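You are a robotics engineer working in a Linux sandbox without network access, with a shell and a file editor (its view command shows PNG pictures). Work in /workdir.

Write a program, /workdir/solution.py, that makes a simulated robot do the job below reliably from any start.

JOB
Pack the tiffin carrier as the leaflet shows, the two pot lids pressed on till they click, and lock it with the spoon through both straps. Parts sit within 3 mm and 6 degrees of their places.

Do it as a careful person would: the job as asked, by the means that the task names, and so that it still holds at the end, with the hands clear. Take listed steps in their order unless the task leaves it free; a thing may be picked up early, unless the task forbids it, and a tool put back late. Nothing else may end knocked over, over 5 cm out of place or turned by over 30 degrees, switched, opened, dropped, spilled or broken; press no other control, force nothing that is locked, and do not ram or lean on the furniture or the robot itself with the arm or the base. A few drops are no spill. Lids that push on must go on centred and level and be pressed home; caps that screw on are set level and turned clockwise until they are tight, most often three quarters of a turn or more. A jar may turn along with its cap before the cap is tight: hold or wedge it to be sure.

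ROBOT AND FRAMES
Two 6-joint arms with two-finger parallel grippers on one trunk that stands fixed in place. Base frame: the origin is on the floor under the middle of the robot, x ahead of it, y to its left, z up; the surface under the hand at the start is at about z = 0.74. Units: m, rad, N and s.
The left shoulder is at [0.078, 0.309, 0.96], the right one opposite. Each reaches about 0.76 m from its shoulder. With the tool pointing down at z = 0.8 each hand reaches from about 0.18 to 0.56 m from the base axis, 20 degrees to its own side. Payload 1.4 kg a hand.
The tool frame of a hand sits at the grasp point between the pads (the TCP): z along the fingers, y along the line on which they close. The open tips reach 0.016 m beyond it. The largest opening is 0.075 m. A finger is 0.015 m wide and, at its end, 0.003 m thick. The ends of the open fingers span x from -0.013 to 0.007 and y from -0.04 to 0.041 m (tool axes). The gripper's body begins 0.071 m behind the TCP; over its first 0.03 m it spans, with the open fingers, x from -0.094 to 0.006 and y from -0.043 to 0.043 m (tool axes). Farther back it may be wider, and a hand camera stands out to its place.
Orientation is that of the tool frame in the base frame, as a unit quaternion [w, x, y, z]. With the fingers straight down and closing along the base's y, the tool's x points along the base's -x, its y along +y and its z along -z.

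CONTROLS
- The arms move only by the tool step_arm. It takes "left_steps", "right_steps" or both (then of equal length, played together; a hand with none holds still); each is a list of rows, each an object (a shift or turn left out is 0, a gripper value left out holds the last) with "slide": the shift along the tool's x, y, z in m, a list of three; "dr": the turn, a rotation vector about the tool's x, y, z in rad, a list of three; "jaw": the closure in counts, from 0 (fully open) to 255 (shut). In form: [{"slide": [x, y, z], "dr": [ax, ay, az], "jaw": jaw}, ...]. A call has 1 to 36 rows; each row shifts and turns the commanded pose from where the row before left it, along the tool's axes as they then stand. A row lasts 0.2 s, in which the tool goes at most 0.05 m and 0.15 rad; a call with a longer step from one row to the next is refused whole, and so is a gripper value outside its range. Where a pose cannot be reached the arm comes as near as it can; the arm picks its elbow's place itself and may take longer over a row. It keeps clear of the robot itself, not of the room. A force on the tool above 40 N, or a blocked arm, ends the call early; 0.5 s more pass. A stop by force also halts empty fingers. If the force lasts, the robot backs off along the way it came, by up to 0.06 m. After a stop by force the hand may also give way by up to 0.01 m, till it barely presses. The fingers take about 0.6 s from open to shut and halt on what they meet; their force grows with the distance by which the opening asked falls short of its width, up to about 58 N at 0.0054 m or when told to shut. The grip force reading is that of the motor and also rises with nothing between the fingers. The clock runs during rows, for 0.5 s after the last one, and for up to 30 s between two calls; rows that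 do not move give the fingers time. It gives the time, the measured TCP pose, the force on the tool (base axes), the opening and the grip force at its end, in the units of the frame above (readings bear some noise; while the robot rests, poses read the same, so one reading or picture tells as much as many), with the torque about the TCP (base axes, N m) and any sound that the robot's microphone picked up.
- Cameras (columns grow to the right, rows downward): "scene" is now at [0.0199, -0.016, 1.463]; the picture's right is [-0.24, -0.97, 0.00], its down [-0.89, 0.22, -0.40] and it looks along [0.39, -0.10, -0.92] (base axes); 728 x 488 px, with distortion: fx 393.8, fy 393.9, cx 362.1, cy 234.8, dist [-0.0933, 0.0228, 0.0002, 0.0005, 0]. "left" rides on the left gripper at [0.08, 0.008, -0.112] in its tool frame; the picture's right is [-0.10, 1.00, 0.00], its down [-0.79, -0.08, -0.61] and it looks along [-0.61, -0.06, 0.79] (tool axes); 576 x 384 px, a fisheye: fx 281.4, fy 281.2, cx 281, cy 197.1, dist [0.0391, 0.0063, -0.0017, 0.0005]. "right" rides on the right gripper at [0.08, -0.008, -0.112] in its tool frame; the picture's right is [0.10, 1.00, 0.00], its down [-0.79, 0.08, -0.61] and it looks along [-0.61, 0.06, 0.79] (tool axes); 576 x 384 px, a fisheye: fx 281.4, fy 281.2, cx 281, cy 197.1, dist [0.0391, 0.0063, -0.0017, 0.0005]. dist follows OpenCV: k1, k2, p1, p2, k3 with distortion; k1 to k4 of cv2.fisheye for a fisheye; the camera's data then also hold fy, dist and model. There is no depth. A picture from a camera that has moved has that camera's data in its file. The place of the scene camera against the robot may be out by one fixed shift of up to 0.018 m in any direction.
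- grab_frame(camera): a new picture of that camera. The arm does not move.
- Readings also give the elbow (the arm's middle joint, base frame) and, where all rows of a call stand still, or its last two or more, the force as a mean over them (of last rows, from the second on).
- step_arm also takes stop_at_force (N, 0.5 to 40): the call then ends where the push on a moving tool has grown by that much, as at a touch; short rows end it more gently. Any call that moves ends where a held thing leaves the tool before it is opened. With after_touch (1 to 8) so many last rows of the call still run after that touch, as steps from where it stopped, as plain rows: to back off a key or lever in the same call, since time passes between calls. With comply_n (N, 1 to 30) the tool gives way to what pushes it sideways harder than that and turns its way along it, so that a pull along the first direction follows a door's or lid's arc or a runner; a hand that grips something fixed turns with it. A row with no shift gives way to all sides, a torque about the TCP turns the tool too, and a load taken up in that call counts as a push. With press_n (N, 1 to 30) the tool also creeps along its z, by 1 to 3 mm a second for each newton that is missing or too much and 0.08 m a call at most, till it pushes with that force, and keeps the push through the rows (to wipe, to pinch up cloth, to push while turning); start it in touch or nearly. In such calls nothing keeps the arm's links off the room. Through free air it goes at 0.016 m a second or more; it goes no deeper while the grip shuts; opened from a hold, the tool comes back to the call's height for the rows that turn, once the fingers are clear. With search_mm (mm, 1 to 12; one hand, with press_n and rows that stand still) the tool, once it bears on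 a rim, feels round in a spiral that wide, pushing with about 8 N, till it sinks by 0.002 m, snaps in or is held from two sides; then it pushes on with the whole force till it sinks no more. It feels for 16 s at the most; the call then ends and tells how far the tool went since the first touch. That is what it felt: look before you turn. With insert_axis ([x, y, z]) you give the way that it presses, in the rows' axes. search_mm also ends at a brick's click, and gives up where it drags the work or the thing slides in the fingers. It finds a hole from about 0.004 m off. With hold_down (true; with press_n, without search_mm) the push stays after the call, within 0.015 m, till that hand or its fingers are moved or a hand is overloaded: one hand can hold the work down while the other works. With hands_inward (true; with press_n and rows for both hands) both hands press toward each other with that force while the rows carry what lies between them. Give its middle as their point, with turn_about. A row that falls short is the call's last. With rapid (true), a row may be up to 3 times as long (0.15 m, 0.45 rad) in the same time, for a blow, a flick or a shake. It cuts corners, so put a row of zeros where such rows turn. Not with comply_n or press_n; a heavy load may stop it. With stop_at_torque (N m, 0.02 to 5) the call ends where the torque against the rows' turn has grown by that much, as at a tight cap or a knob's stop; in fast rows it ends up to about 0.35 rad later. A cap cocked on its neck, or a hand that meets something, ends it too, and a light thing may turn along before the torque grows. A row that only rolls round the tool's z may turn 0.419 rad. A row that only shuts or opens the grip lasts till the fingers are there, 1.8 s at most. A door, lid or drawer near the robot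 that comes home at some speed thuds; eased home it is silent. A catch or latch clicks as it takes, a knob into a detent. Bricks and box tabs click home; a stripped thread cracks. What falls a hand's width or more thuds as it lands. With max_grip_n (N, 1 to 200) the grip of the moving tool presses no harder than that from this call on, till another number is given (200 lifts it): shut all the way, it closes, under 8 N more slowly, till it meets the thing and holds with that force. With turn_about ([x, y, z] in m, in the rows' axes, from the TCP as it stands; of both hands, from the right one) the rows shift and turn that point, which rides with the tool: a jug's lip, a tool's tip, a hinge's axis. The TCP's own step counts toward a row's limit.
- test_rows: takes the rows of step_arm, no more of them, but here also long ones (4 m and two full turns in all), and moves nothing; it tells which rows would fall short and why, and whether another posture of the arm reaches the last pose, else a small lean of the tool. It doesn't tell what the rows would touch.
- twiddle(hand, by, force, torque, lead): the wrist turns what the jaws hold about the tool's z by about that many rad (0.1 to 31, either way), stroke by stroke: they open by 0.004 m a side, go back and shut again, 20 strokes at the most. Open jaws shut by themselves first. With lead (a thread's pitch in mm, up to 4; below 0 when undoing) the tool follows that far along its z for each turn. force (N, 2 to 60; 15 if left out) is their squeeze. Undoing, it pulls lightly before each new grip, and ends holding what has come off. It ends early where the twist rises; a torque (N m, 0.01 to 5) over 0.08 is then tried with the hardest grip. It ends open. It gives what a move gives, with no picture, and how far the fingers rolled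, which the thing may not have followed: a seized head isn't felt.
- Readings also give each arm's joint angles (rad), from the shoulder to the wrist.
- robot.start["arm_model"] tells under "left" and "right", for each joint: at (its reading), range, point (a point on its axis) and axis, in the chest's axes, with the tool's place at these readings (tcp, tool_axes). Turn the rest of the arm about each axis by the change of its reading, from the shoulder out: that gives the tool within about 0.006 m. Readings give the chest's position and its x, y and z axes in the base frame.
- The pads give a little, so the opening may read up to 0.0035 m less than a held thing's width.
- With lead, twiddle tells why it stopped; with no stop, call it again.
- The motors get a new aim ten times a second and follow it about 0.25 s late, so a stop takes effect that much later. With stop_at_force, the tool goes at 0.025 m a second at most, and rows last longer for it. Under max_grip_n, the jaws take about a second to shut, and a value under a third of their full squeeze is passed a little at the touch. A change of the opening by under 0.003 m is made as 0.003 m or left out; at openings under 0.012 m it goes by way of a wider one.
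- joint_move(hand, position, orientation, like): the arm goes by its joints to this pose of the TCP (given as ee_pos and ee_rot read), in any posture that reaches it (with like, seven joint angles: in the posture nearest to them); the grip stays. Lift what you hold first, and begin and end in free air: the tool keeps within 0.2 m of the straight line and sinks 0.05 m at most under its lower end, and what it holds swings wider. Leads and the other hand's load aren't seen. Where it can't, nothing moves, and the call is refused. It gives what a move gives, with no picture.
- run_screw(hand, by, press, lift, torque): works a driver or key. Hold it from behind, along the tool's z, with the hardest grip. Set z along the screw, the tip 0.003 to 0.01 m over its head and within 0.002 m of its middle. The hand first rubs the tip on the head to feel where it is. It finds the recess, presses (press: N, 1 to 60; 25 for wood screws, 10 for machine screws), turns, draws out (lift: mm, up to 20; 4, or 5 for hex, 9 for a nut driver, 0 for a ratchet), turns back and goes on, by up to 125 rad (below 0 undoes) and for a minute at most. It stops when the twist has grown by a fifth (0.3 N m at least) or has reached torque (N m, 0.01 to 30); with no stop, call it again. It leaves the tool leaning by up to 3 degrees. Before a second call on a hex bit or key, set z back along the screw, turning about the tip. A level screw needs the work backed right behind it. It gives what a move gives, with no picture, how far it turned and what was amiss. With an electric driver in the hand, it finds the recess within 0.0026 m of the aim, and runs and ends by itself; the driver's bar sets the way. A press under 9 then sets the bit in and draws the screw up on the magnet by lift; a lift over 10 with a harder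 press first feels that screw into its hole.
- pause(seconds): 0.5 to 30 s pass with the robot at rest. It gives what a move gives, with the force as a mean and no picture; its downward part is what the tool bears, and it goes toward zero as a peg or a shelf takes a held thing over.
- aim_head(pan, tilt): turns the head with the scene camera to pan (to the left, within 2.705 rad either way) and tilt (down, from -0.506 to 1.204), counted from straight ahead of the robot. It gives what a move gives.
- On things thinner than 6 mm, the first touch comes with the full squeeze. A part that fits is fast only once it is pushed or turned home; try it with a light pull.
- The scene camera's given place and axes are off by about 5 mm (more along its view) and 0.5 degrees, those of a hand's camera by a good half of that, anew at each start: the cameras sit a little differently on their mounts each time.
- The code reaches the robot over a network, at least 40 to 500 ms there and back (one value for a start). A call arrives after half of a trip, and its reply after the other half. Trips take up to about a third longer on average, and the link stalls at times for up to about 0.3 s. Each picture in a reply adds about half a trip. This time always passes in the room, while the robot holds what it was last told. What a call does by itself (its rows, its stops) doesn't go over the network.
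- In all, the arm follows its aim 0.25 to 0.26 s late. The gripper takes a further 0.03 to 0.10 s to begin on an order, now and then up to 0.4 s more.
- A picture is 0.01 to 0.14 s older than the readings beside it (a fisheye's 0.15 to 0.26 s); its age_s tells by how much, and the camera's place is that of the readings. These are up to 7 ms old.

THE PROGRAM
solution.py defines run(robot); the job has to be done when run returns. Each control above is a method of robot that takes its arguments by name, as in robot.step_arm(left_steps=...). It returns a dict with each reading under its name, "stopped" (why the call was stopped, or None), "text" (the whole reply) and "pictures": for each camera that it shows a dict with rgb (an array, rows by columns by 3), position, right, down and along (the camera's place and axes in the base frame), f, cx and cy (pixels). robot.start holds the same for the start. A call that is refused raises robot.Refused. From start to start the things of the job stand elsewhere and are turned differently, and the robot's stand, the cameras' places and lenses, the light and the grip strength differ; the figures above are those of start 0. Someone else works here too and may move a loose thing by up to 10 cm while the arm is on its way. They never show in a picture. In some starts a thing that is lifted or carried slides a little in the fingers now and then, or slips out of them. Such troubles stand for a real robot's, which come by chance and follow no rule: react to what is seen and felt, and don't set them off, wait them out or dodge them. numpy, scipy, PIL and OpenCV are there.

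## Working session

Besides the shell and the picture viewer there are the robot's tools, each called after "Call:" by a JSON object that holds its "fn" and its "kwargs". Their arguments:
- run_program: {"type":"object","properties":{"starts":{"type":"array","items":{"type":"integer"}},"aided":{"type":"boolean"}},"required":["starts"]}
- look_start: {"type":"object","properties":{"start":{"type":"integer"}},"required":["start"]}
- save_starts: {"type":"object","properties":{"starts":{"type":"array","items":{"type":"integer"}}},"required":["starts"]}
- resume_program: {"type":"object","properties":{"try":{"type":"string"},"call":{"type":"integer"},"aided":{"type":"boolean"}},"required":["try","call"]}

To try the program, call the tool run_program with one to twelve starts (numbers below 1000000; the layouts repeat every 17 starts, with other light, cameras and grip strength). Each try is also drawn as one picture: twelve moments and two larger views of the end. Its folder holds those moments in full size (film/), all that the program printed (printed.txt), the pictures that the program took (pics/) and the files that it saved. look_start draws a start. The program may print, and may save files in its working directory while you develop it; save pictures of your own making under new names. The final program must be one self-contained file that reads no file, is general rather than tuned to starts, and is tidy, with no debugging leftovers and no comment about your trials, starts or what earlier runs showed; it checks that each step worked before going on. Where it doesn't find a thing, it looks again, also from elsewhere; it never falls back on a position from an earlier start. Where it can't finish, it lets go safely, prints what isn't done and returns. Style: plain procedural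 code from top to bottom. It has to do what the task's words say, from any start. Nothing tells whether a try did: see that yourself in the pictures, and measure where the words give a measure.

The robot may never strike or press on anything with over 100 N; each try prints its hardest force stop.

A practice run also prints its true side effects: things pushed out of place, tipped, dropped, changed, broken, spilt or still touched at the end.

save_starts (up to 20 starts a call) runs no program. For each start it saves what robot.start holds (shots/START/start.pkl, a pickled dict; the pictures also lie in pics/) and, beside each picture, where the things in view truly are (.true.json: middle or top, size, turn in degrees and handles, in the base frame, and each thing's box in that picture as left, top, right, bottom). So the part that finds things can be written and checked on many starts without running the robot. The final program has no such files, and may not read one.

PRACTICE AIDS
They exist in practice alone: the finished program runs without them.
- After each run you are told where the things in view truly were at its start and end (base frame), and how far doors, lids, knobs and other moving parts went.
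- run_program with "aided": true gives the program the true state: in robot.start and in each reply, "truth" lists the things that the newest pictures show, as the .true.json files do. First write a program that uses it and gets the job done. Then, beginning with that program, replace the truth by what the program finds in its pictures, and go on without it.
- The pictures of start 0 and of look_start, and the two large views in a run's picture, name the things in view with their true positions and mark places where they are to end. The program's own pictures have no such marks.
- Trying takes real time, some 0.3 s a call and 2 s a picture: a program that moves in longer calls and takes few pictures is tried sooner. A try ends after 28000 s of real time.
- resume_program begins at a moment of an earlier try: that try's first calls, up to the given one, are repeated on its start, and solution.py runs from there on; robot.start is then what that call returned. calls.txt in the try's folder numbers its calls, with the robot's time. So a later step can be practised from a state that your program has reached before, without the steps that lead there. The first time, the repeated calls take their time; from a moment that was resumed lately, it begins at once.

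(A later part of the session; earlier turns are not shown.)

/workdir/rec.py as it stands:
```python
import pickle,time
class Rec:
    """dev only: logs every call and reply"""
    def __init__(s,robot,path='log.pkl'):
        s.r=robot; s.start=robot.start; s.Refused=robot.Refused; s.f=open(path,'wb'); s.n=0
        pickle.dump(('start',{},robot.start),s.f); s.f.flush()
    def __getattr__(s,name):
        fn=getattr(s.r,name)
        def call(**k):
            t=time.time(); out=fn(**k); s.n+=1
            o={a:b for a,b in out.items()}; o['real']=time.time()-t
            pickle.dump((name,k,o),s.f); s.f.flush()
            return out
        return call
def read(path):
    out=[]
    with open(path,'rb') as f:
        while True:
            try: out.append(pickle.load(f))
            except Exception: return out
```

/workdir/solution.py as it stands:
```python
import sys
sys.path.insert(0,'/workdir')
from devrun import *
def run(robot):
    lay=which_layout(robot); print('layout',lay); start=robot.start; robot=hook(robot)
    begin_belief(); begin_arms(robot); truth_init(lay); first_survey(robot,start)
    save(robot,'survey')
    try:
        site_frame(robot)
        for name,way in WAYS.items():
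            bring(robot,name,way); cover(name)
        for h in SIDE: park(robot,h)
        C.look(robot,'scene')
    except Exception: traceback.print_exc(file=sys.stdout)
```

```bash
cd /workdir; ls; wc -l src/*.py tools/*.py devrun.py solution.py
```

```text
__pycache__
build.sh
core.py
devrun.py
lib0.py
pics
plan6.py
rec.py
runs
shots
solution.py
src
start0
tools
view
   179 src/p1_math.py
   213 src/p2_models.py
   429 src/p3_filter.py
   231 src/p4_plan.py
   183 src/p5_move.py
   275 src/p7_work.py
    56 tools/cal0.py
    29 tools/cal1.py
    14 tools/cal12.py
    38 tools/cal2.py
    35 tools/cal3.py
    49 tools/dev.py
    58 tools/exp_move1.py
    27 tools/exp_servo.py
    25 tools/f1.py
    26 tools/f2.py
     4 tools/f3.py
    23 tools/f4.py
     7 tools/f5.py
    21 tools/f6.py
    26 tools/fake.py
    17 tools/fing.py
    23 tools/kin.py
     4 tools/lf.py
    20 tools/lf2.py
    16 tools/mont.py
     7 tools/ov.py
    51 tools/rect.py
    18 tools/rect2.py
     7 tools/rect3.py
    17 tools/s1.py
    31 tools/s2.py
    31 tools/s3.py
     7 tools/s4.py
    28 tools/servo0.py
    17 tools/t1.py
    35 tools/t2.py
    24 tools/t3.py
    23 tools/t4.py
     8 tools/t5.py
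    26 tools/t6.py
    10 tools/tab.py
    11 tools/tab2.py
    49 tools/vis0.py
    60 devrun.py
    14 solution.py
  2502 total
```

```bash
cd /workdir; cat src/p1_math.py src/p2_models.py
```

```text
"""Pack a tiffin carrier with two soft arms.

The leaflet's order: frame, rice tier, inner lid, curry tier, inner lid, chapati tier, inner lid,
empty tier, two pots, their lids, top lid, handle, spoon.

One Kalman filter holds the pose of every part and the errors of the arms and cameras; each picture
updates it by fitting the parts' outlines. Grasps and paths are searched against a model of the
hands. Poses are 4x4 matrices in metres; the shapes of parts and hands are given in millimetres.
"""
import itertools

import cv2
import numpy as np
from scipy.sparse.csgraph import dijkstra
from scipy.spatial import ConvexHull
from scipy.spatial.distance import cdist
from scipy.spatial.transform import Rotation

MM = 0.001
DEG = np.pi / 180
TABLE = 0.74
HANDS = ('left', 'right')
SIDE = {'left': 1, 'right': -1}
OTHER = {'left': 'right', 'right': 'left'}
rng = np.random.default_rng(0)


class Trouble(Exception):
    """A step that did not work out."""


# ---------------------------------------------------------------- poses

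def shift(x=0.0, y=0.0, z=0.0):
    x, y, z = np.broadcast_arrays(x, y, z)
    T = np.zeros(x.shape + (4, 4)) + np.eye(4)
    T[..., 0, 3], T[..., 1, 3], T[..., 2, 3] = x, y, z
    return T


def turn(axis, angle):
    i, j = {'x': (1, 2), 'y': (2, 0), 'z': (0, 1)}[axis]
    T = np.zeros(np.shape(angle) + (4, 4)) + np.eye(4)
    T[..., i, i] = T[..., j, j] = np.cos(angle)
    T[..., j, i] = np.sin(angle)
    T[..., i, j] = -np.sin(angle)
    return T


def inverse(T):
    out = np.zeros_like(T)
    out[..., :3, :3] = np.swapaxes(T[..., :3, :3], -1, -2)
    out[..., :3, 3] = -(out[..., :3, :3] @ T[..., :3, 3:])[..., 0]
    out[..., 3, 3] = 1
    return out


def apply(T, points):
    return points @ np.swapaxes(T[..., :3, :3], -1, -2) + T[..., None, :3, 3]


def to_pose(six):
    T = shift(*six[:3])
    T[:3, :3] = cv2.Rodrigues(np.array(six[3:], float))[0]
    return T


def to_six(T):
    return np.concatenate([T[..., :3, 3], Rotation.from_matrix(T[..., :3, :3]).as_rotvec()], -1)


def adjoint(T):
    """Carries a small motion (shift, turn) from the axes of T to the axes that T is given in."""
    A = np.zeros((6, 6))
    A[:3, :3] = A[3:, 3:] = T[:3, :3]
    A[:3, 3:] = np.cross(T[:3, 3], T[:3, :3].T).T
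    return A


def heading(T):
    return np.arctan2(T[..., 1, 0], T[..., 0, 0])


def tilt(T):
    return np.arccos(np.clip(T[..., 2, 2], -1, 1))


def upright(T):
    return shift(*T[:3, 3]) @ turn('z', heading(T))


def wrap(angle, period=2 * np.pi):
    return (angle + period / 2) % period - period / 2


def unit(v):
    return v / (np.linalg.norm(v, axis=-1, keepdims=True) + 1e-12)


def grid(*axes):
    return [g.ravel() for g in np.meshgrid(*axes, indexing='ij')]


# ---------------------------------------------------------------- the arms' geometry

DOWN = np.diag([-1.0, 1.0, -1.0, 1.0])
SHOULDER = {hand: shift(0.06, 0.3 * side, 0.96) for hand, side in SIDE.items()}
UPPER, FORE, CRANK, WRIST = 0.264, np.hypot(0.245, 0.06), np.arctan2(0.06, 0.245), 0.074
TOOL = shift(-0.044, 0, -0.1663) @ DOWN
PINCH = shift(z=0.009)
MOUNT = {'left': to_pose([0.08, 0.008, -0.112, -0.4967, -0.5478, 1.6014]),
         'right': to_pose([0.08, -0.008, -0.112, -0.5337, -0.4841, 1.4151])}
LOWEST = np.array([-2.0, -1.2, CRANK + 0.1, -1.535, 0.035, -2.059])
HIGHEST = np.array([2.0, 2.05, 3.05, 1.535, 3.106, 2.059])
LINK_MASSES = [(1, 1.3, (0, 0, 0.132)), (2, 1.0, (0.13, 0, 0.05)), (3, 0.45, (0, 0, -0.05)),
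               (4, 0.35, (0, 0, -0.03)), (5, 0.75, (-0.02, 0, -0.08))]


def links(hand, q):
    """The frames of the six joints and of the tool, for one or many sets of joint angles."""
    side, square = SIDE[hand], np.pi / 2
    q = np.moveaxis(q, -1, 0)
    steps = [SHOULDER[hand] @ turn('z', -side * q[0]),
             shift(0.02) @ turn('y', q[1]),
             shift(z=UPPER) @ turn('y', q[2] - square),
             shift(0.245, 0, 0.06) @ turn('y', q[3] - square),
             shift(z=-WRIST) @ turn('x', side * (q[4] - square)),
             turn('z', side * q[5]), TOOL]
    return list(itertools.accumulate(steps, np.matmul))


def joint_twists(hand, frames):
    """The motion (shift at the origin, turn) that each joint gives the tool, one row a joint."""
    signs = np.array([-SIDE[hand], 1, 1, 1, SIDE[hand], SIDE[hand]])[:, None]
    axes = signs * np.stack([F[..., :3, i] for F, i in zip(frames, (2, 1, 1, 1, 0, 2))], -2)
    points = np.stack([F[..., :3, 3] for F in frames[:6]], -2)
    return np.concatenate([np.cross(points, axes), axes], -1)


def torques(twists, point, force):
    wrench = np.concatenate([np.broadcast_to(force, point.shape), np.cross(point, force)], -1)
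    return (twists @ wrench[..., None])[..., 0]


def own_weight(frames, twists):
    total = 0
    for link, mass, middle in LINK_MASSES:
        point = apply(frames[link], np.array([middle]))[..., 0, :]
        total = total + torques(twists, point, (0, 0, -9.81 * mass)) * (np.arange(6) <= link)
    return total


def joints_for(hand, T):
    """Joint angles that give the tool's pose; out of reach, the elbow is left straight."""
    side = SIDE[hand]
    wrist = inverse(SHOULDER[hand]) @ T @ inverse(TOOL)
    swing = np.arctan2(wrist[..., 1, 3], wrist[..., 0, 3])
    local = turn('z', -swing) @ wrist
    along = -local[..., :3, 2]
    aside = np.arcsin(np.clip(along[..., 1], -1, 1))
    pitch = np.arctan2(along[..., 0], along[..., 2]) % (2 * np.pi)
    out = local[..., 0, 3] - 0.02 - WRIST * np.sin(pitch)
    up = local[..., 2, 3] - WRIST * np.cos(pitch)
    bend = np.arccos(np.clip((out ** 2 + up ** 2 - UPPER ** 2 - FORE ** 2) / (2 * UPPER * FORE), -1, 1))
    lift = np.arctan2(out, up) - np.arctan2(FORE * np.sin(bend), UPPER + FORE * np.cos(bend))
    roll = heading(turn('x', -aside) @ turn('y', np.pi - pitch) @ local)
    return np.stack([-side * swing, lift, bend + CRANK, pitch - lift - bend - CRANK,
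                     np.pi / 2 + side * aside, side * roll], -1)


def joint_room(q):
    return np.minimum(q - LOWEST, HIGHEST - q).min(-1)


def pointing(yaw, lean):
    """The tool leaning from straight down toward the heading yaw, its closing line level."""
    return turn('z', yaw) @ turn('y', -lean) @ DOWN


# ---------------------------------------------------------------- shapes
# An outline is a list of edge samples, one row each: place, tangent, normal of the face that it
# bounds, the way out of that face, the colour (r, g, b) by which the face exceeds what lies beyond
# it (zeros: unknown), whether it shows only as a silhouette, whether it has to be there, and the
# pixels by which blur moves it outward.

STEEL, DARK, ANY = (1, 0, 0), (-0.45, -0.55, -0.7), (0, 0, 0)
RED, GREEN = (0.8, -0.6, -0.05), (-0.2, 0.82, -0.5)
UP = np.array([0.0, 0.0, 1.0])


def edge(place, tangent, face, outward, colour, silhouette=False, needed=True, blur=0.0):
    columns = [np.broadcast_to(c, place.shape) for c in (place * MM, tangent, face, outward, colour)]
    return np.hstack(columns + [np.tile([silhouette, needed, blur], (len(place), 1))])


def spokes(count):
    angle = (np.arange(count) + 0.5) * 2 * np.pi / count
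    return np.c_[np.cos(angle), np.sin(angle), 0 * angle]


def circle_edge(radius, z, colour, y=0, hole=False, **flags):
    out = spokes(int(np.clip(1.4 * radius, 20, 80)))
    return edge(out * radius + (0, y, z), np.cross(UP, out), UP, -out if hole else out, colour, **flags)


def foot_edge(radius, z, colour, **flags):
    out = spokes(int(np.clip(1.4 * radius, 20, 80)))
    return edge(out * radius + (0, 0, z), np.cross(UP, out), out, -UP, colour, **flags)


def flank_edges(radius, heights, colour, **flags):
    """The two sides of an upright cylinder, wherever it is seen from."""
    out = np.repeat(spokes(36), len(heights), 0)
    place = out * radius + np.tile(heights, 36)[:, None] * UP
    before, after = apply(turn('z', -5 * DEG), out), apply(turn('z', 5 * DEG), out)
    return np.vstack([edge(place, UP, a, b, colour, True, **flags) for a, b in ((before, after), (after, before))])


def line_edge(start, end, count, face, outward, colour, **flags):
    start, end = np.array(start, float), np.array(end, float)
    place = start + (np.arange(count)[:, None] + 0.5) / count * (end - start)
    return edge(place, unit(end - start), face, unit(np.array(outward, float)), colour, **flags)


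def polygon_edges(corners, z, colour, gap, **flags):
    """A level face: corners counter-clockwise for its outline, clockwise for a hole in it."""
    parts = []
    for a, b in zip(corners, corners[1:]):
        count = max(1, round(np.hypot(b[0] - a[0], b[1] - a[1]) / gap))
        parts.append(line_edge((*a, z), (*b, z), count, UP, (b[1] - a[1], a[0] - b[0], 0), colour, **flags))
    return np.vstack(parts)


def moved(edges, T):
    out = edges.copy()
    out[:, :3] = apply(T, edges[:, :3])
    out[:, 3:12] = (edges[:, 3:12].reshape(-1, 3) @ T[:3, :3].T).reshape(-1, 9)
    return out


def both_ends(edges):
    return np.vstack([edges, moved(edges, turn('z', np.pi))])


def both_sides(edges):
    return np.vstack([edges, moved(edges, np.diag([1.0, -1.0, 1.0, 1.0]))])


def ring_points(radius, heights, gap=9):
    out = spokes(max(8, int(2 * np.pi * radius / gap)))
    return np.vstack([out * radius + (0, 0, z) for z in heights]) * MM


def block_points(xs, ys, zs):
    return np.column_stack(grid(xs, ys, zs)) * MM


def tier_shape(empty):
    lug = polygon_edges([(57.5, 10.3), (65.5, 10.3), (65.5, 11.7), (57.5, 11.7)], 48, STEEL, 3, needed=False, blur=0.9)
    seats = [circle_edge(23.3, 16, STEEL, y, needed=False, blur=0.73) for y in (-25.3, 25.3) if empty and False]
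    return dict(edges=[circle_edge(55.75, 50.7, STEEL, blur=0.73), both_ends(both_sides(lug)),
                       flank_edges(56.2, (12, 20, 28, 36, 44), ANY, needed=False), foot_edge(56.2, 5, ANY, needed=False)] + seats,
                walls=[(55, 2, 50)], discs=[(55, 3 if empty else 30)], radius=67, height=51,
                points=[ring_points(56, (51, 28), 7), block_points((-65, 65), (-11, 11), (47,))], girth=60,
                hold=(0, 55.2, 42), around=range(-60, 61, 12), facings=(0, 180), thickness=2, spare=9,
                mass=0.15 if empty else 0.3, period=np.pi)


def frame_shape():
    strap = []
    for x, face in ((62, (1, 0, 0)), (59, (-1, 0, 0))):
        side = line_edge((x, 8, 15), (x, 8, 218), 24, face, (0, 1, 0), ANY, silhouette=True, needed=False)
        flat = line_edge((x, 8, 15), (x, 8, 218), 24, (0, 1, 0), face, ANY, silhouette=True, needed=False)
        bevel = line_edge((x, 8, 220), (x, 2.5, 228), 3, face, (0, 0.82, 0.57), ANY, silhouette=True, needed=False)
        strap += [both_ends(both_sides(part)) for part in (side, flat, bevel)]
    heights = np.r_[np.arange(12, 222, 11), 225]
    return dict(edges=[circle_edge(61.8, 3.3, STEEL, blur=0.23)] + strap, discs=[(56, 8)], radius=62, height=228,
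                boxes=[((59.3, -7.5, 3), (61.7, 7.5, 221)), ((-61.7, -7.5, 3), (-59.3, 7.5, 221))],
                points=[ring_points(60, (6,)), block_points((-60.5, 60.5), (-8, 8), heights)],
                girth=62, hold=(60.5, 0, 185), facings=(90, -90), rolls=(0,), thickness=3, spare=9, mass=0.25, period=np.pi)


def inner_lid_shape():
    return dict(edges=[circle_edge(52.2, 2.4, STEEL, blur=-0.15), circle_edge(8.9, 13.1, DARK, silhouette=True, blur=-0.35),
                       flank_edges(8.9, (5, 8.5, 12), DARK, blur=-0.15), foot_edge(8.9, 2.4, DARK)],
                walls=[(7.3, 2, 14.5)], discs=[(51, 1.5), (7.3, 14.5)], radius=52, height=15,
                points=[ring_points(50, (2,), 20), ring_points(8, (14,))],
                girth=52, hold=(0, 0, 12), thickness=18, spare=8, mass=0.04)


def top_lid_shape():
    return dict(edges=[circle_edge(56.1, 8.7, STEEL, blur=0.1), circle_edge(19.2, 20.3, ANY, needed=False),
                       flank_edges(19.2, (13, 17), ANY, needed=False)],
                walls=[(18.8, 9, 20.5)], discs=[(56, 8), (18.8, 20.5)], radius=57, height=21,
                points=[ring_points(56, (9,), 15), ring_points(19.5, (21,))],
                girth=57, hold=(0, 0, 18.5), thickness=38, spare=7, mass=0.08)


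def cup_shape(radius, height, colour, hold, mass):
    return dict(edges=[circle_edge(radius, height - 0.6, colour, silhouette=True, blur=-0.15),
                       flank_edges(radius, np.linspace(2, height - 2, height // 4 + 1), colour, blur=-0.2),
                       foot_edge(radius, 0, colour, needed=False, blur=-0.5)],
                walls=[(radius - 0.7, 0.5, height - 0.5)], discs=[(radius - 0.7, height - 0.5)],
                radius=radius, height=height, points=[ring_points(radius, (height,), 7), block_points([0], [0], [height])],
                girth=radius, hold=(0, 0, hold), thickness=2 * radius, spare=5, mass=mass, grip=22)


def handle_shape():
    lying = shift(z=41 * MM) @ turn('y', np.pi / 2)
    plate = polygon_edges([(0, -15), (69, -15), (69, 15), (0, 15)], 3.4, STEEL, 5, blur=0.1)
    slot = polygon_edges([(57.7, -9), (57.7, 9), (63.2, 9), (63.2, -9), (57.7, -9)], 3.3, STEEL, 5, needed=False)
    return dict(edges=[both_ends(plate), both_ends(slot),
                       moved(flank_edges(7.5, np.linspace(-30, 30, 9), DARK, needed=False), lying),
                       both_ends(moved(circle_edge(7.5, 35, DARK, needed=False), lying))],
                boxes=[((-68, -14, 0), (68, 14, 2.3)), ((-34, -5, 37), (34, 5, 47))], radius=71, height=49,
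                points=[block_points(np.linspace(-69, 69, 11), (-15, 15), (3,)),
                        block_points(np.linspace(-35, 35, 7), (-5, 5), (47,))],
                girth=18, hold=(0, 0, 39), rolls=range(-24, 25, 12), thickness=15, spare=8, mass=0.08, period=np.pi)


def spoon_shape():
    angle = np.linspace(-160, 160, 25) * DEG
    bowl = list(zip(71.5 + 21 * np.cos(angle), 14 * np.sin(angle)))
    shaft = [(50, 4), (-85, 4), (-92.5, 2), (-92.5, -2), (-85, -4), (50, -4)]
    return dict(edges=[polygon_edges(bowl, 6, STEEL, 5, blur=0.1), polygon_edges(shaft, 6, STEEL, 4, blur=0.3)],
                boxes=[((-90, -3, 4), (55, 3, 5.3)), ((57, -9, 3), (86, 9, 5.3))], radius=93, height=6,
                points=[block_points(np.linspace(-92, 92, 15), (0,), (6,)), block_points((71,), (-14, 14), (6,))],
                girth=14, hold=(71.5, 0, 2), facings=(0, 180), rolls=range(-16, 17, 8), thickness=28, spare=7, mass=0.025, period=2 * np.pi,
                raised=13, nose=-90)


def finger_edges(hand):
    """The outline of the open fingers, as the hand's own camera sees it."""
    outer_path = [(7, 11), (7, -11), (7, -16), (7, -34), (7, -51), (7, -54), (7, -60)]
    inner_path = [(-9, 12), (-14, 7), (-20, 0), (-34, -15), (-48, -26)]
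    parts = []
    for side, (outer, inner, tip) in zip((SIDE[hand], -SIDE[hand]), FINGER_OUTLINE):
        for path, ys, outward in ((outer_path, outer, side), (inner_path, inner, -side)):
            corners = [np.array((x, side * y, z)) for (x, z), y in zip(path, ys)]
            parts += [line_edge(a, b, int(abs(a[2] - b[2]) / 3), (1, 0, 0), (0, outward, 0), DARK)
                      for a, b in zip(corners, corners[1:])]
        parts.append(line_edge((5, side * 39, tip), (5, side * 37.5, tip), 2, (1, 0, 0), UP, DARK))
    return np.vstack(parts)


FINGER_OUTLINE = [((40.4, 44.2, 45.7, 53.4, 60.2, 60.3, 60.4), (37.9, 38.0, 38.0, 39.0, 40.4), 16.3),
                  ((40.3, 44.2, 45.8, 53.4, 60.5, 62.0, 62.2), (38.1, 38.1, 38.2, 39.3, 41.1), 16.3)]
TIERS = ('rice tier', 'curry tier', 'chapati tier', 'empty tier')
INNER_LIDS = ('inner lid 1', 'inner lid 2', 'inner lid 3')
SHAPES = {'frame': frame_shape(), 'top lid': top_lid_shape(), 'handle': handle_shape(), 'spoon': spoon_shape(),
          'red pot': cup_shape(20.3, 26, RED, 22, 0.035), 'green pot': cup_shape(20.3, 26, GREEN, 22, 0.035),
          'red lid': cup_shape(22.85, 11, RED, 10, 0.006), 'green lid': cup_shape(22.85, 11, GREEN, 10, 0.006),
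          **{name: tier_shape(name == 'empty tier') for name in TIERS},
          **{name: inner_lid_shape() for name in INNER_LIDS}}
SHAPES = {name: dict(shape, edges=np.vstack(shape['edges']), points=np.vstack(shape['points']))
          for name, shape in SHAPES.items()}


def convex(corners):
    """A convex piece: its bounding planes, and points along its edges."""
    corners = np.array(corners, float)
    planes = np.unique(ConvexHull(corners).equations.round(6), axis=0)
    between = np.array([a + (b - a) * f for a, b in itertools.combinations(corners, 2) for f in (0.33, 0.67)])
    return dict(planes=planes, corners=corners, outline=np.vstack([corners, between]))


def finger_pieces(side):
    sections = [(16, -6, 2.5), (-12, -31, 7), (-30, -53, 15), (-45, -92, 22), (-68, -96, 27)]
    return [convex([(x * MM, side * y * MM, z * MM) for z, back, thick in pair for x in (back, 7) for y in (0, thick)])
            for pair in zip(sections, sections[1:])]


FINGERS = {side: finger_pieces(side) for side in (1, -1)}
PALM = convex(block_points((-96, 7), (-43, 43), (-84, -60)))


def hand_pieces(width):
    """The convex pieces of a gripper, each with its shift along the closing line."""
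    return [(PALM, 0.0)] + [(piece, side * width / 2) for side in FINGERS for piece in FINGERS[side]]


def arm_rods(hand, frames):
    """The rest of an arm as rods with round ends: their starts, their ends and their radii."""
    eye = 8 * SIDE[hand]
    rods = [(1, (0, 0, 0), (0, 0, 264), 45), (2, (0, 0, 0), (40, 0, 55), 45), (2, (40, 0, 55), (245, 0, 60), 38),
            (3, (0, 0, 0), (62, 0, -74), 36), (3, (45, 0, -74), (68, 0, -74), 41),
            (6, (-44, 0, -90), (-44, 0, -180), 30), (6, (-82, 0, -88), (-60, 0, -88), 19),
            (6, (-15, 0, -118), (80, eye, -118), 5), (6, (87, eye, -118), (88, eye, -118), 18)]
    ends = np.stack([apply(frames[link], np.array([a, b]) * MM) for link, a, b, _ in rods], -3)
    return ends[..., 0, :], ends[..., 1, :], np.array([rod[3] for rod in rods]) * MM
```

```bash
cd /workdir; cat src/p3_filter.py
```

```text
# ---------------------------------------------------------------- what is known, and how well
# The filter's state: for each arm the error of its base, its joints' offsets, their bending under
# weight, their present play and the error of its camera's mount; the scene camera's error; and
# for each part a correction of its pose on whatever carries it (table, hand or frame).

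BLOCKS = [(hand, item) for hand in SIDE for item in ('base', 'offset', 'bend', 'play', 'mount')] + ['scene', *SHAPES]
AT = {key: slice(6 * i, 6 * i + 6) for i, key in enumerate(BLOCKS)}
SIZE = 6 * len(BLOCKS)
BENDING = np.array([0, 0.1, 0.2, 1, 1, 1])
PLAY = np.array([3, 2, 2, 3.5, 4, 4]) * 1e-3
belief, arms, things = {}, {}, {}


def spread(sideways, up, tilt_deg, yaw_deg):
    return np.array([sideways * MM, sideways * MM, up * MM, tilt_deg * DEG, tilt_deg * DEG, yaw_deg * DEG])


def forget(key, sigma):
    belief['x'][AT[key]] = 0
    belief['P'][AT[key], :] = belief['P'][:, AT[key]] = 0
    doubt(key, sigma)


def doubt(key, sigma):
    belief['P'][AT[key], AT[key]] += np.diag(np.ones(6) * np.square(sigma))


def begin_belief():
    belief.update(x=np.zeros(SIZE), P=np.zeros((SIZE, SIZE)))
    things.clear()
    for hand in SIDE:
        doubt((hand, 'base'), spread(7, 5, 1.2, 1.2))
        doubt((hand, 'offset'), np.array([15, 20, 20, 35, 35, 35]) * 1e-3)
        doubt((hand, 'bend'), 0.012)
        belief['x'][AT[hand, 'bend']] = 0.01
        doubt((hand, 'play'), PLAY)
        doubt((hand, 'mount'), spread(1.7, 3.7, 0.27, 0.27))
    doubt('scene', spread(11, 13, 0.6, 0.6))


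def loosen_play(hand, travel):
    """Joints that have moved may now lie anywhere in their play."""
    at, keep = AT[hand, 'play'], 0.99 * np.exp(-np.abs(travel) / 0.03)
    belief['x'][at] *= keep
    belief['P'][at, :] *= keep[:, None]
    belief['P'][:, at] *= keep
    doubt((hand, 'play'), PLAY * np.sqrt(1 - keep ** 2))


def set_thing(name, carrier, T, sigma):
    """Enters a part at the pose T on its carrier: 'table', a hand, or another part."""
    things[name] = dict(carrier=carrier, pose=T)
    forget(name, sigma)


def set_turned(name, T):
    """Gives a part new axes, at the pose T in its old ones."""
    at, back = AT[name], adjoint(inverse(T))
    things[name]['pose'] = things[name]['pose'] @ to_pose(belief['x'][at]) @ T
    belief['x'][at] = 0
    belief['P'][at, :] = back @ belief['P'][at, :]
    belief['P'][:, at] = belief['P'][:, at] @ back.T
    for thing in things.values():
        if thing['carrier'] == name:
            thing['pose'] = inverse(T) @ thing['pose']


def base_error(hand):
    return SHOULDER[hand] @ to_pose(belief['x'][AT[hand, 'base']]) @ inverse(SHOULDER[hand])


def load_torques(hand, frames, twists):
    """The joint torques of what the hand carries and of the push that it exerts."""
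    point = apply(frames[6], arms[hand]['load_at'][None])[..., 0, :]
    return torques(twists, point, arms[hand]['load'])


def joint_errors(hand, q):
    """True minus read joint angles, and the torques that bend the joints."""
    frames = links(hand, q)
    twists = joint_twists(hand, frames)
    bending = BENDING * (own_weight(frames, twists) + load_torques(hand, frames, twists))
    x = belief['x']
    return x[AT[hand, 'offset']] + x[AT[hand, 'play']] + x[AT[hand, 'bend']] * bending, bending


def readings_for(hand, T):
    """The joint readings at which the tool truly has the pose T."""
    q = joints_for(hand, inverse(base_error(hand)) @ T)
    return q - joint_errors(hand, q)[0]


def true_links(hand, q):
    base = base_error(hand)
    return [base @ F for F in links(hand, q + joint_errors(hand, q)[0])]


def located(name):
    """The pose of a hand, a part or the table, and how it moves with the filter's state."""
    J = np.zeros((6, SIZE))
    if name == 'table':
        return shift(z=TABLE), J
    if name in SIDE:
        frames = true_links(name, arms[name]['q'])
        twists = joint_twists(name, frames).T
        J[:, AT[name, 'base']] = adjoint(SHOULDER[name])
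        J[:, AT[name, 'offset']] = J[:, AT[name, 'play']] = twists
        J[:, AT[name, 'bend']] = twists * joint_errors(name, arms[name]['q'])[1]
        return frames[6], J
    return carried(located(things[name]['carrier']), things[name]['pose'], name)


def carried(carrier, pose, key):
    T = carrier[0] @ pose @ to_pose(belief['x'][AT[key]])
    J = carrier[1].copy()
    J[:, AT[key]] += adjoint(T)
    return T, J


def pose_of(name):
    return located(name)[0]


def relative(name, reference):
    return inverse(pose_of(reference)) @ pose_of(name)


def uncertainty(name, reference):
    """Standard deviations of a part's pose against another, in the part's own axes."""
    T, J = located(name)
    J = adjoint(inverse(T)) @ (J - located(reference)[1])
    return np.sqrt(np.abs(np.diag(J @ belief['P'] @ J.T)))


def lay_flat(name):
    """Tells the filter that a part stands level on the table."""
    T, J = located(name)
    J = (adjoint(inverse(T)) @ J)[2:5]
    level = shift(z=TABLE + SHAPES[name].get('raised', 0) * MM - T[2, 3]) @ upright(T)
    gain = belief['P'] @ J.T @ np.linalg.inv(J @ belief['P'] @ J.T + np.diag(spread(0, 0.2, 0.1, 0)[2:5] ** 2))
    belief['x'] += gain @ to_six(inverse(T) @ level)[2:5]
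    belief['P'] -= gain @ J @ belief['P']


# ---------------------------------------------------------------- pictures

def prepare(picture, camera):
    picture = dict(picture, camera=camera)
    picture['image'] = cv2.GaussianBlur(picture['rgb'].astype(np.float32), (0, 0), 0.8)
    picture['given'] = shift(*picture['position'])
    axes = np.column_stack([picture['right'], picture['down'], picture['along']])
    picture['given'][:3, :3] = Rotation.from_matrix(axes).as_matrix()
    return picture


def camera_located(picture):
    if picture['camera'] == 'scene':
        return carried((np.eye(4), np.zeros((6, SIZE))), picture['given'], 'scene')
    hand = picture['camera']
    return carried(located(hand), MOUNT[hand], (hand, 'mount'))


def project(picture, X):
    k = picture['dist']
    if picture['model'] == 'fisheye':
        r = np.hypot(X[..., 0], X[..., 1]) + 1e-12
        t = np.arctan2(r, X[..., 2])
        scale = t * np.polyval([k[3], k[2], k[1], k[0], 1], np.minimum(t * t, 2.5)) / r
        x, y = X[..., 0] * scale, X[..., 1] * scale
    else:
        a, b = np.moveaxis(X[..., :2] / np.maximum(X[..., 2:], 1e-3), -1, 0)
        r2 = a * a + b * b
        scale = np.polyval([k[4], k[1], k[0], 1], r2)
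        x = a * scale + 2 * k[2] * a * b + k[3] * (r2 + 2 * a * a)
        y = b * scale + k[2] * (r2 + 2 * b * b) + 2 * k[3] * a * b
    return np.stack([picture['f'] * x + picture['cx'], picture['fy'] * y + picture['cy']], -1)


def sample(image, uv):
    return cv2.remap(image, np.clip(uv, -9, 9999).astype(np.float32), None, cv2.INTER_LINEAR)


def open_view(picture):
    """Pixels that show the room: inside the lens's circle and clear of the camera's own hand."""
    rows, columns = picture['rgb'].shape[:2]
    clear = np.zeros((rows, columns), np.uint8)
    clear[3:-3, 3:-3] = 1
    hand = picture['camera']
    if hand in SIDE:
        v, u = np.indices(clear.shape)
        clear[np.hypot(u - picture['cx'], v - picture['cy']) > 1.06 * picture['f']] = 0
        if picture.get('fingers'):
            return clear
        eye = inverse(MOUNT[hand] @ to_pose(belief['x'][AT[hand, 'mount']]))
        for piece, aside in hand_pieces(arms[hand]['width']):
            uv = project(picture, apply(eye @ shift(y=aside), piece['outline']))
            cv2.fillConvexPoly(clear, cv2.convexHull(uv.round().astype(np.int32)), 0)
    return cv2.erode(clear, np.ones((5, 5), np.uint8))


def crosses_convex(planes, start, ends):
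    """Which of the lines from start to the ends pass through a convex piece."""
    a, b = planes[:, :3] @ start + planes[:, 3], ends @ planes[:, :3].T + planes[:, 3]
    at = a / (a - b + 1e-12)
    enters = np.where(a > 0, np.where(b > 0, 2, at), 0).max(1)
    leaves = np.where((a <= 0) & (b > 0), at, 1).min(1)
    return enters < leaves


def crosses_shape(shape, start, ends):
    start, ends = start / MM, ends / MM
    way, hit = ends - start, np.zeros(len(ends), bool)
    for radius, z in shape.get('discs', ()):
        t = (z - start[2]) / (way[:, 2] + 1e-9)
        hit |= (t > 0) & (t < 1) & (np.linalg.norm(start[:2] + t[:, None] * way[:, :2], axis=1) < radius)
    for radius, low, high in shape.get('walls', ()):
        a, b = (way[:, :2] ** 2).sum(1) + 1e-9, way[:, :2] @ start[:2]
        root = b * b - a * (start[:2] @ start[:2] - radius ** 2)
        for t in (-b + np.sqrt(np.abs(root)) * np.array([[-1], [1]])) / a:
            z = start[2] + t * way[:, 2]
            hit |= (root > 0) & (t > 0) & (t < 1) & (z > low) & (z < high)
    for low, high in shape.get('boxes', ()):
        hit |= crosses_convex(np.c_[np.vstack([-np.eye(3), np.eye(3)]), np.r_[low, np.negative(high)]], start, ends)
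    return hit


def rod_distance(points, starts, ends):
    """Distances from points (..., n, 3) to rods (..., m, 3), as (..., n, m)."""
    way = (ends - starts)[..., None, :, :]
    to = points[..., :, None, :] - starts[..., None, :, :]
    t = np.clip((to * way).sum(-1) / ((way * way).sum(-1) + 1e-12), 0, 1)
    return np.linalg.norm(to - t[..., None] * way, axis=-1)


def blockers(camera):
    """Everything that can stand in a camera's view, with its present pose."""
    parts = [(SHAPES[name], inverse(pose_of(name))) for name in things]
    hands = [(hand, true_links(hand, arms[hand]['q'])) for hand in SIDE if hand != camera]
    return parts, hands


def hidden(points, eye, in_view):
    ends = points + unit(eye - points) * 1.5 * MM
    hit = np.zeros(len(points), bool)
    middle = points.mean(0, keepdims=True)
    extent = np.linalg.norm(points - middle, axis=1).max()
    for shape, back in in_view[0]:
        local = apply(back, np.vstack([eye, middle]))
        if rod_distance(UP[None] * shape['height'] * MM / 2, local[:1], local[1:]) < extent + 0.14:
            hit |= crosses_shape(shape, local[0], apply(back, ends))
    for hand, frames in in_view[1]:
        for piece, aside in hand_pieces(arms[hand]['width']):
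            back = inverse(frames[6] @ shift(y=aside))
            hit |= crosses_convex(piece['planes'] - (0, 0, 0, 2 * MM), apply(back, eye[None])[0], apply(back, ends))
        starts, stops, radii = arm_rods(hand, frames)
        balls = (starts + np.linspace(0, 1, 8)[:, None, None] * (stops - starts)).reshape(-1, 3)
        hit |= (rod_distance(balls, eye[None], ends) < np.tile(radii, 8)[:, None] + 3 * MM).any(0)
    return hit


def facing(edges, T):
    """The edge samples that a camera can see on a lone part whose pose in it is T."""
    view = unit(inverse(T)[:3, 3] - edges[:, :3])
    return ((edges[:, 6:9] * view).sum(1) > 0) & ((edges[:, 15] == 0) | ((edges[:, 9:12] * view).sum(1) <= 0))


def in_picture(picture, edges, T):
    """Pixels and outward normals of edge samples, and their shift by a small motion of the part."""
    X = apply(T, edges[:, :3])
    uv = project(picture, X)
    slope = np.stack([project(picture, X + 1e-5 * axis) - uv for axis in np.eye(3)], -1) / 1e-5
    tangent, outward = [(slope @ (edges[:, i:i + 3] @ T[:3, :3].T)[..., None])[..., 0] for i in (3, 9)]
    normal = unit(tangent[:, ::-1] * (1, -1))
    normal *= np.where((normal * outward).sum(1) < 0, -1, 1)[:, None]
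    along = (normal[:, None] @ slope)[:, 0]
    return uv + normal * edges[:, 17:18], normal, np.hstack([along, np.cross(X, along)]), slope


def visible_edges(picture, edges, T, eye, in_view):
    edges = edges[facing(edges, T)]
    X = apply(T, edges[:, :3])
    edges = edges[(X[:, 2] > 0.02) & (sample(picture['clear'], project(picture, X)[None])[0] > 0)] if len(X) else edges
    if len(edges) and in_view:
        edges = edges[~hidden(apply(eye @ T, edges[:, :3]), eye[:3, 3], in_view)]
    return against_background(edges, eye @ T, eye[:3, 3]) if in_view else edges


def against_background(edges, T, eye):
    """Steel is known to be brighter than the table only; before wall or leaflet any contrast counts."""
    ray = apply(T, edges[:, :3]) - eye
    behind = eye + ray * ((TABLE - eye[2]) / np.minimum(ray[:, 2], -1e-6))[:, None]
    off_table = (behind[:, 0] > 0.62) | (behind[:, 0] < STAND_FRONT) | (behind[:, 1] < -0.75)
    silhouette = ((edges[:, 9:12] @ T[:3, :3].T) * ray).sum(1) > 0
    edges = edges.copy()
    edges[off_table & silhouette & (edges[:, 12] == 1), 12] = 0
    return edges


def contrast(picture, edges, uv, normal, half):
    """The step in colour across each edge sample, at the pixels uv (samples, places, 2)."""
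    step = sample(picture['image'], uv - half * normal[:, None]) - sample(picture['image'], uv + half * normal[:, None])
    colour = edges[:, None, 12:15]
    return np.where(colour.any(-1), (step * colour).sum(-1), np.linalg.norm(step, axis=-1) * 0.7)


def best_shifts(picture, edges, uv, normal, scatter):
    """The few shifts in the picture, within the expected scatter, that suit an outline best."""
    reach = np.clip(3.5 * np.sqrt(np.diag(scatter)), 2, 50)
    stride = 1.0 if reach.max() < 15 else 1.5
    us, vs = [np.arange(-int(r / stride), int(r / stride) + 1) * stride for r in reach]
    shifts = np.column_stack(grid(us, vs))
    few = slice(None, None, len(edges) // 70 + 1)
    steps = contrast(picture, edges[few], uv[few, None] + shifts, normal[few], 1.5)
    weight = np.where(edges[few, 16], 1, 0.4)
    score = weight @ np.tanh(steps / 20) / weight.sum()
    score -= 0.01 * ((shifts @ np.linalg.inv(scatter + np.eye(2))) * shifts).sum(1)
    score = score.reshape(len(us), len(vs)).astype(np.float32)
    peaks = np.flatnonzero(score >= cv2.dilate(score, np.ones((5, 5), np.uint8)))
    return shifts[peaks[np.argsort(-score.ravel()[peaks])[:3]]]


def edge_offsets(picture, edges, uv, normal, reach):
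    """How far along its normal each sample's edge is found, and how clearly (0 to 1)."""
    offsets = np.arange(-reach - 0.5, reach + 0.6, 0.5)
    steps = contrast(picture, edges, uv[:, None] + normal[:, None] * offsets[:, None], normal, 0.6)
    middle = steps[:, 1:-1]
    peaks = np.where((middle >= steps[:, :-2]) & (middle >= steps[:, 2:]), middle, 0)
    best = np.argmax(np.sqrt(np.maximum(peaks, 0)) * np.exp(-0.7 * (offsets[1:-1] / reach) ** 2), 1)
    rows = np.arange(len(edges))
    a, b, c = steps[rows, best], steps[rows, best + 1], steps[rows, best + 2]
    place = offsets[best + 1] + 0.5 * np.clip(0.5 * (a - c) / (a - 2 * b + c - 1e-9), -0.5, 0.5)
    return place, np.clip((peaks[rows, best] - 2.5) / 4, 0, 1)


def fit_outline(picture, edges, T, prior, motion, reaches):
    """Refines the small motion that lays an outline on its edges; prior is its covariance."""
    for reach in reaches:
        uv, normal, J, _ = in_picture(picture, edges, to_pose(motion) @ T)
        offset, clarity = edge_offsets(picture, edges, uv, normal, reach)
        # blur widens or shifts a whole outline a little: three nuisance terms allow for that
        nuisance = np.c_[0.3 * np.ones(len(uv)), 0.12 * normal]
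        A, wanted, residual = np.hstack([J, nuisance]), offset + J @ motion, offset
        covariance = np.eye(9)
        covariance[:6, :6] = prior
        for scale in (0.6 * reach, 0.35 * reach, 0.3 * reach):
            weight = clarity / (1 + (residual / scale) ** 2) ** 2 / 0.45 ** 2
            H, b = A.T @ (A * weight[:, None]), A.T @ (weight * wanted)
            pull = np.linalg.solve(np.eye(9) + H @ covariance, b)
            residual = wanted - A @ covariance @ pull
        motion = (covariance @ pull)[:6]
    through = H[:6, 6:] @ np.linalg.inv(H[6:, 6:] + np.eye(3))
    found = clarity * (np.abs(residual) < 0.8)
    needed = edges[:, 16] if edges[:, 16].sum() >= 10 else np.ones(len(edges))
    return dict(motion=motion, H=H[:6, :6] - through @ H[6:, :6], pull=pull[:6], surprise=pull[:6] @ motion,
                found=found.sum(), share=found @ needed / needed.sum(), edges=edges, residual=residual, hits=found)


def match(picture, edges, where, in_view):
    """Looks for an outline near where the filter expects it; None if too little of it is in view."""
    eye, eye_slope = camera_located(picture)
    T = inverse(eye) @ where[0]
    J = adjoint(inverse(eye)) @ (where[1] - eye_slope)
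    prior = J @ belief['P'] @ J.T
    seen = visible_edges(picture, edges, T, eye, in_view)
    if len(seen) < 14:
        return None
    uv, normal, normal_slope, slope = in_picture(picture, seen, T)
    X = apply(T, seen[:, :3])
    drift = np.concatenate([slope, np.cross(X[:, None], slope)], -1).mean(0)
    scatter = drift @ prior @ drift.T
    wobble = np.sqrt(((normal_slope @ prior) * normal_slope).sum(1).max())
    starts, reaches = [np.zeros(6)], (2.5, 2, 1.5)
    if wobble > 1.0:
        gain = prior @ drift.T @ np.linalg.inv(scatter + 0.1 * np.eye(2))
        starts += [gain @ step for step in best_shifts(picture, seen, uv, normal, scatter)]
        reaches = (6, 4, 3, 2) if wobble > 3 else (3, 2)
    fits = [fit_outline(picture, seen, T, prior, start, reaches) for start in starts]
    fit = max(fits, key=lambda f: f['found'] * (1 - 0.005 * f['surprise']))
    if wobble > 1.0:
        seen = visible_edges(picture, edges, to_pose(fit['motion']) @ T, eye, None)
        if len(seen) and in_view:
            seen = against_background(seen[~hidden(apply(eye @ T, seen[:, :3]), eye[:3, 3], in_view)], eye @ T, eye[:3, 3])
        if len(seen) < 14:
            return None
        fit = fit_outline(picture, seen, T, prior, fit['motion'], (2, 1.5))
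    return dict(fit, J=J, prior=prior, pose=to_pose(fit['motion']) @ T)


def absorb(fit):
    spill = belief['P'] @ fit['J'].T
    belief['x'] += spill @ fit['pull']
    P = belief['P'] - spill @ np.linalg.solve(np.eye(6) + fit['H'] @ fit['prior'], fit['H']) @ spill.T
    belief['P'] = (P + P.T) / 2


def convincing(fit):
    return fit is not None and fit['share'] > 0.55 and fit['found'] > 12 and fit['surprise'] < 30


def study(picture):
    """Updates the filter from a picture; tells for each part in view whether it was found."""
    picture['clear'] = open_view(picture)
    eye = camera_located(picture)[0]

    def prominence(name):
        X = apply(inverse(eye) @ pose_of(name), np.zeros((1, 3)))[0]
        return min(SHAPES[name]['radius'], 57) / np.linalg.norm(X) / (1 + 500 * uncertainty(name, 'table')[2])

    verdict, in_view = {}, blockers(picture['camera'])
    for name in sorted((name for name in things if not things[name].get('covered')), key=prominence, reverse=True):
        fit = match(picture, SHAPES[name]['edges'], located(name), in_view)
        if fit is not None:
            verdict[name] = dict(fit, good=convincing(fit))
            if verdict[name]['good']:
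                absorb(fit)
                in_view = blockers(picture['camera']) if fit['surprise'] > 1 else in_view
    return verdict


def study_fingers(picture):
    """Finds how a camera sits on its hand, from the outline of the open fingers."""
    hand = picture['camera']
    picture['clear'] = open_view(dict(picture, fingers=True))
    fit = match(picture, finger_edges(hand), located(hand), None)
    if convincing(fit):
        absorb(fit)
    return fit
```

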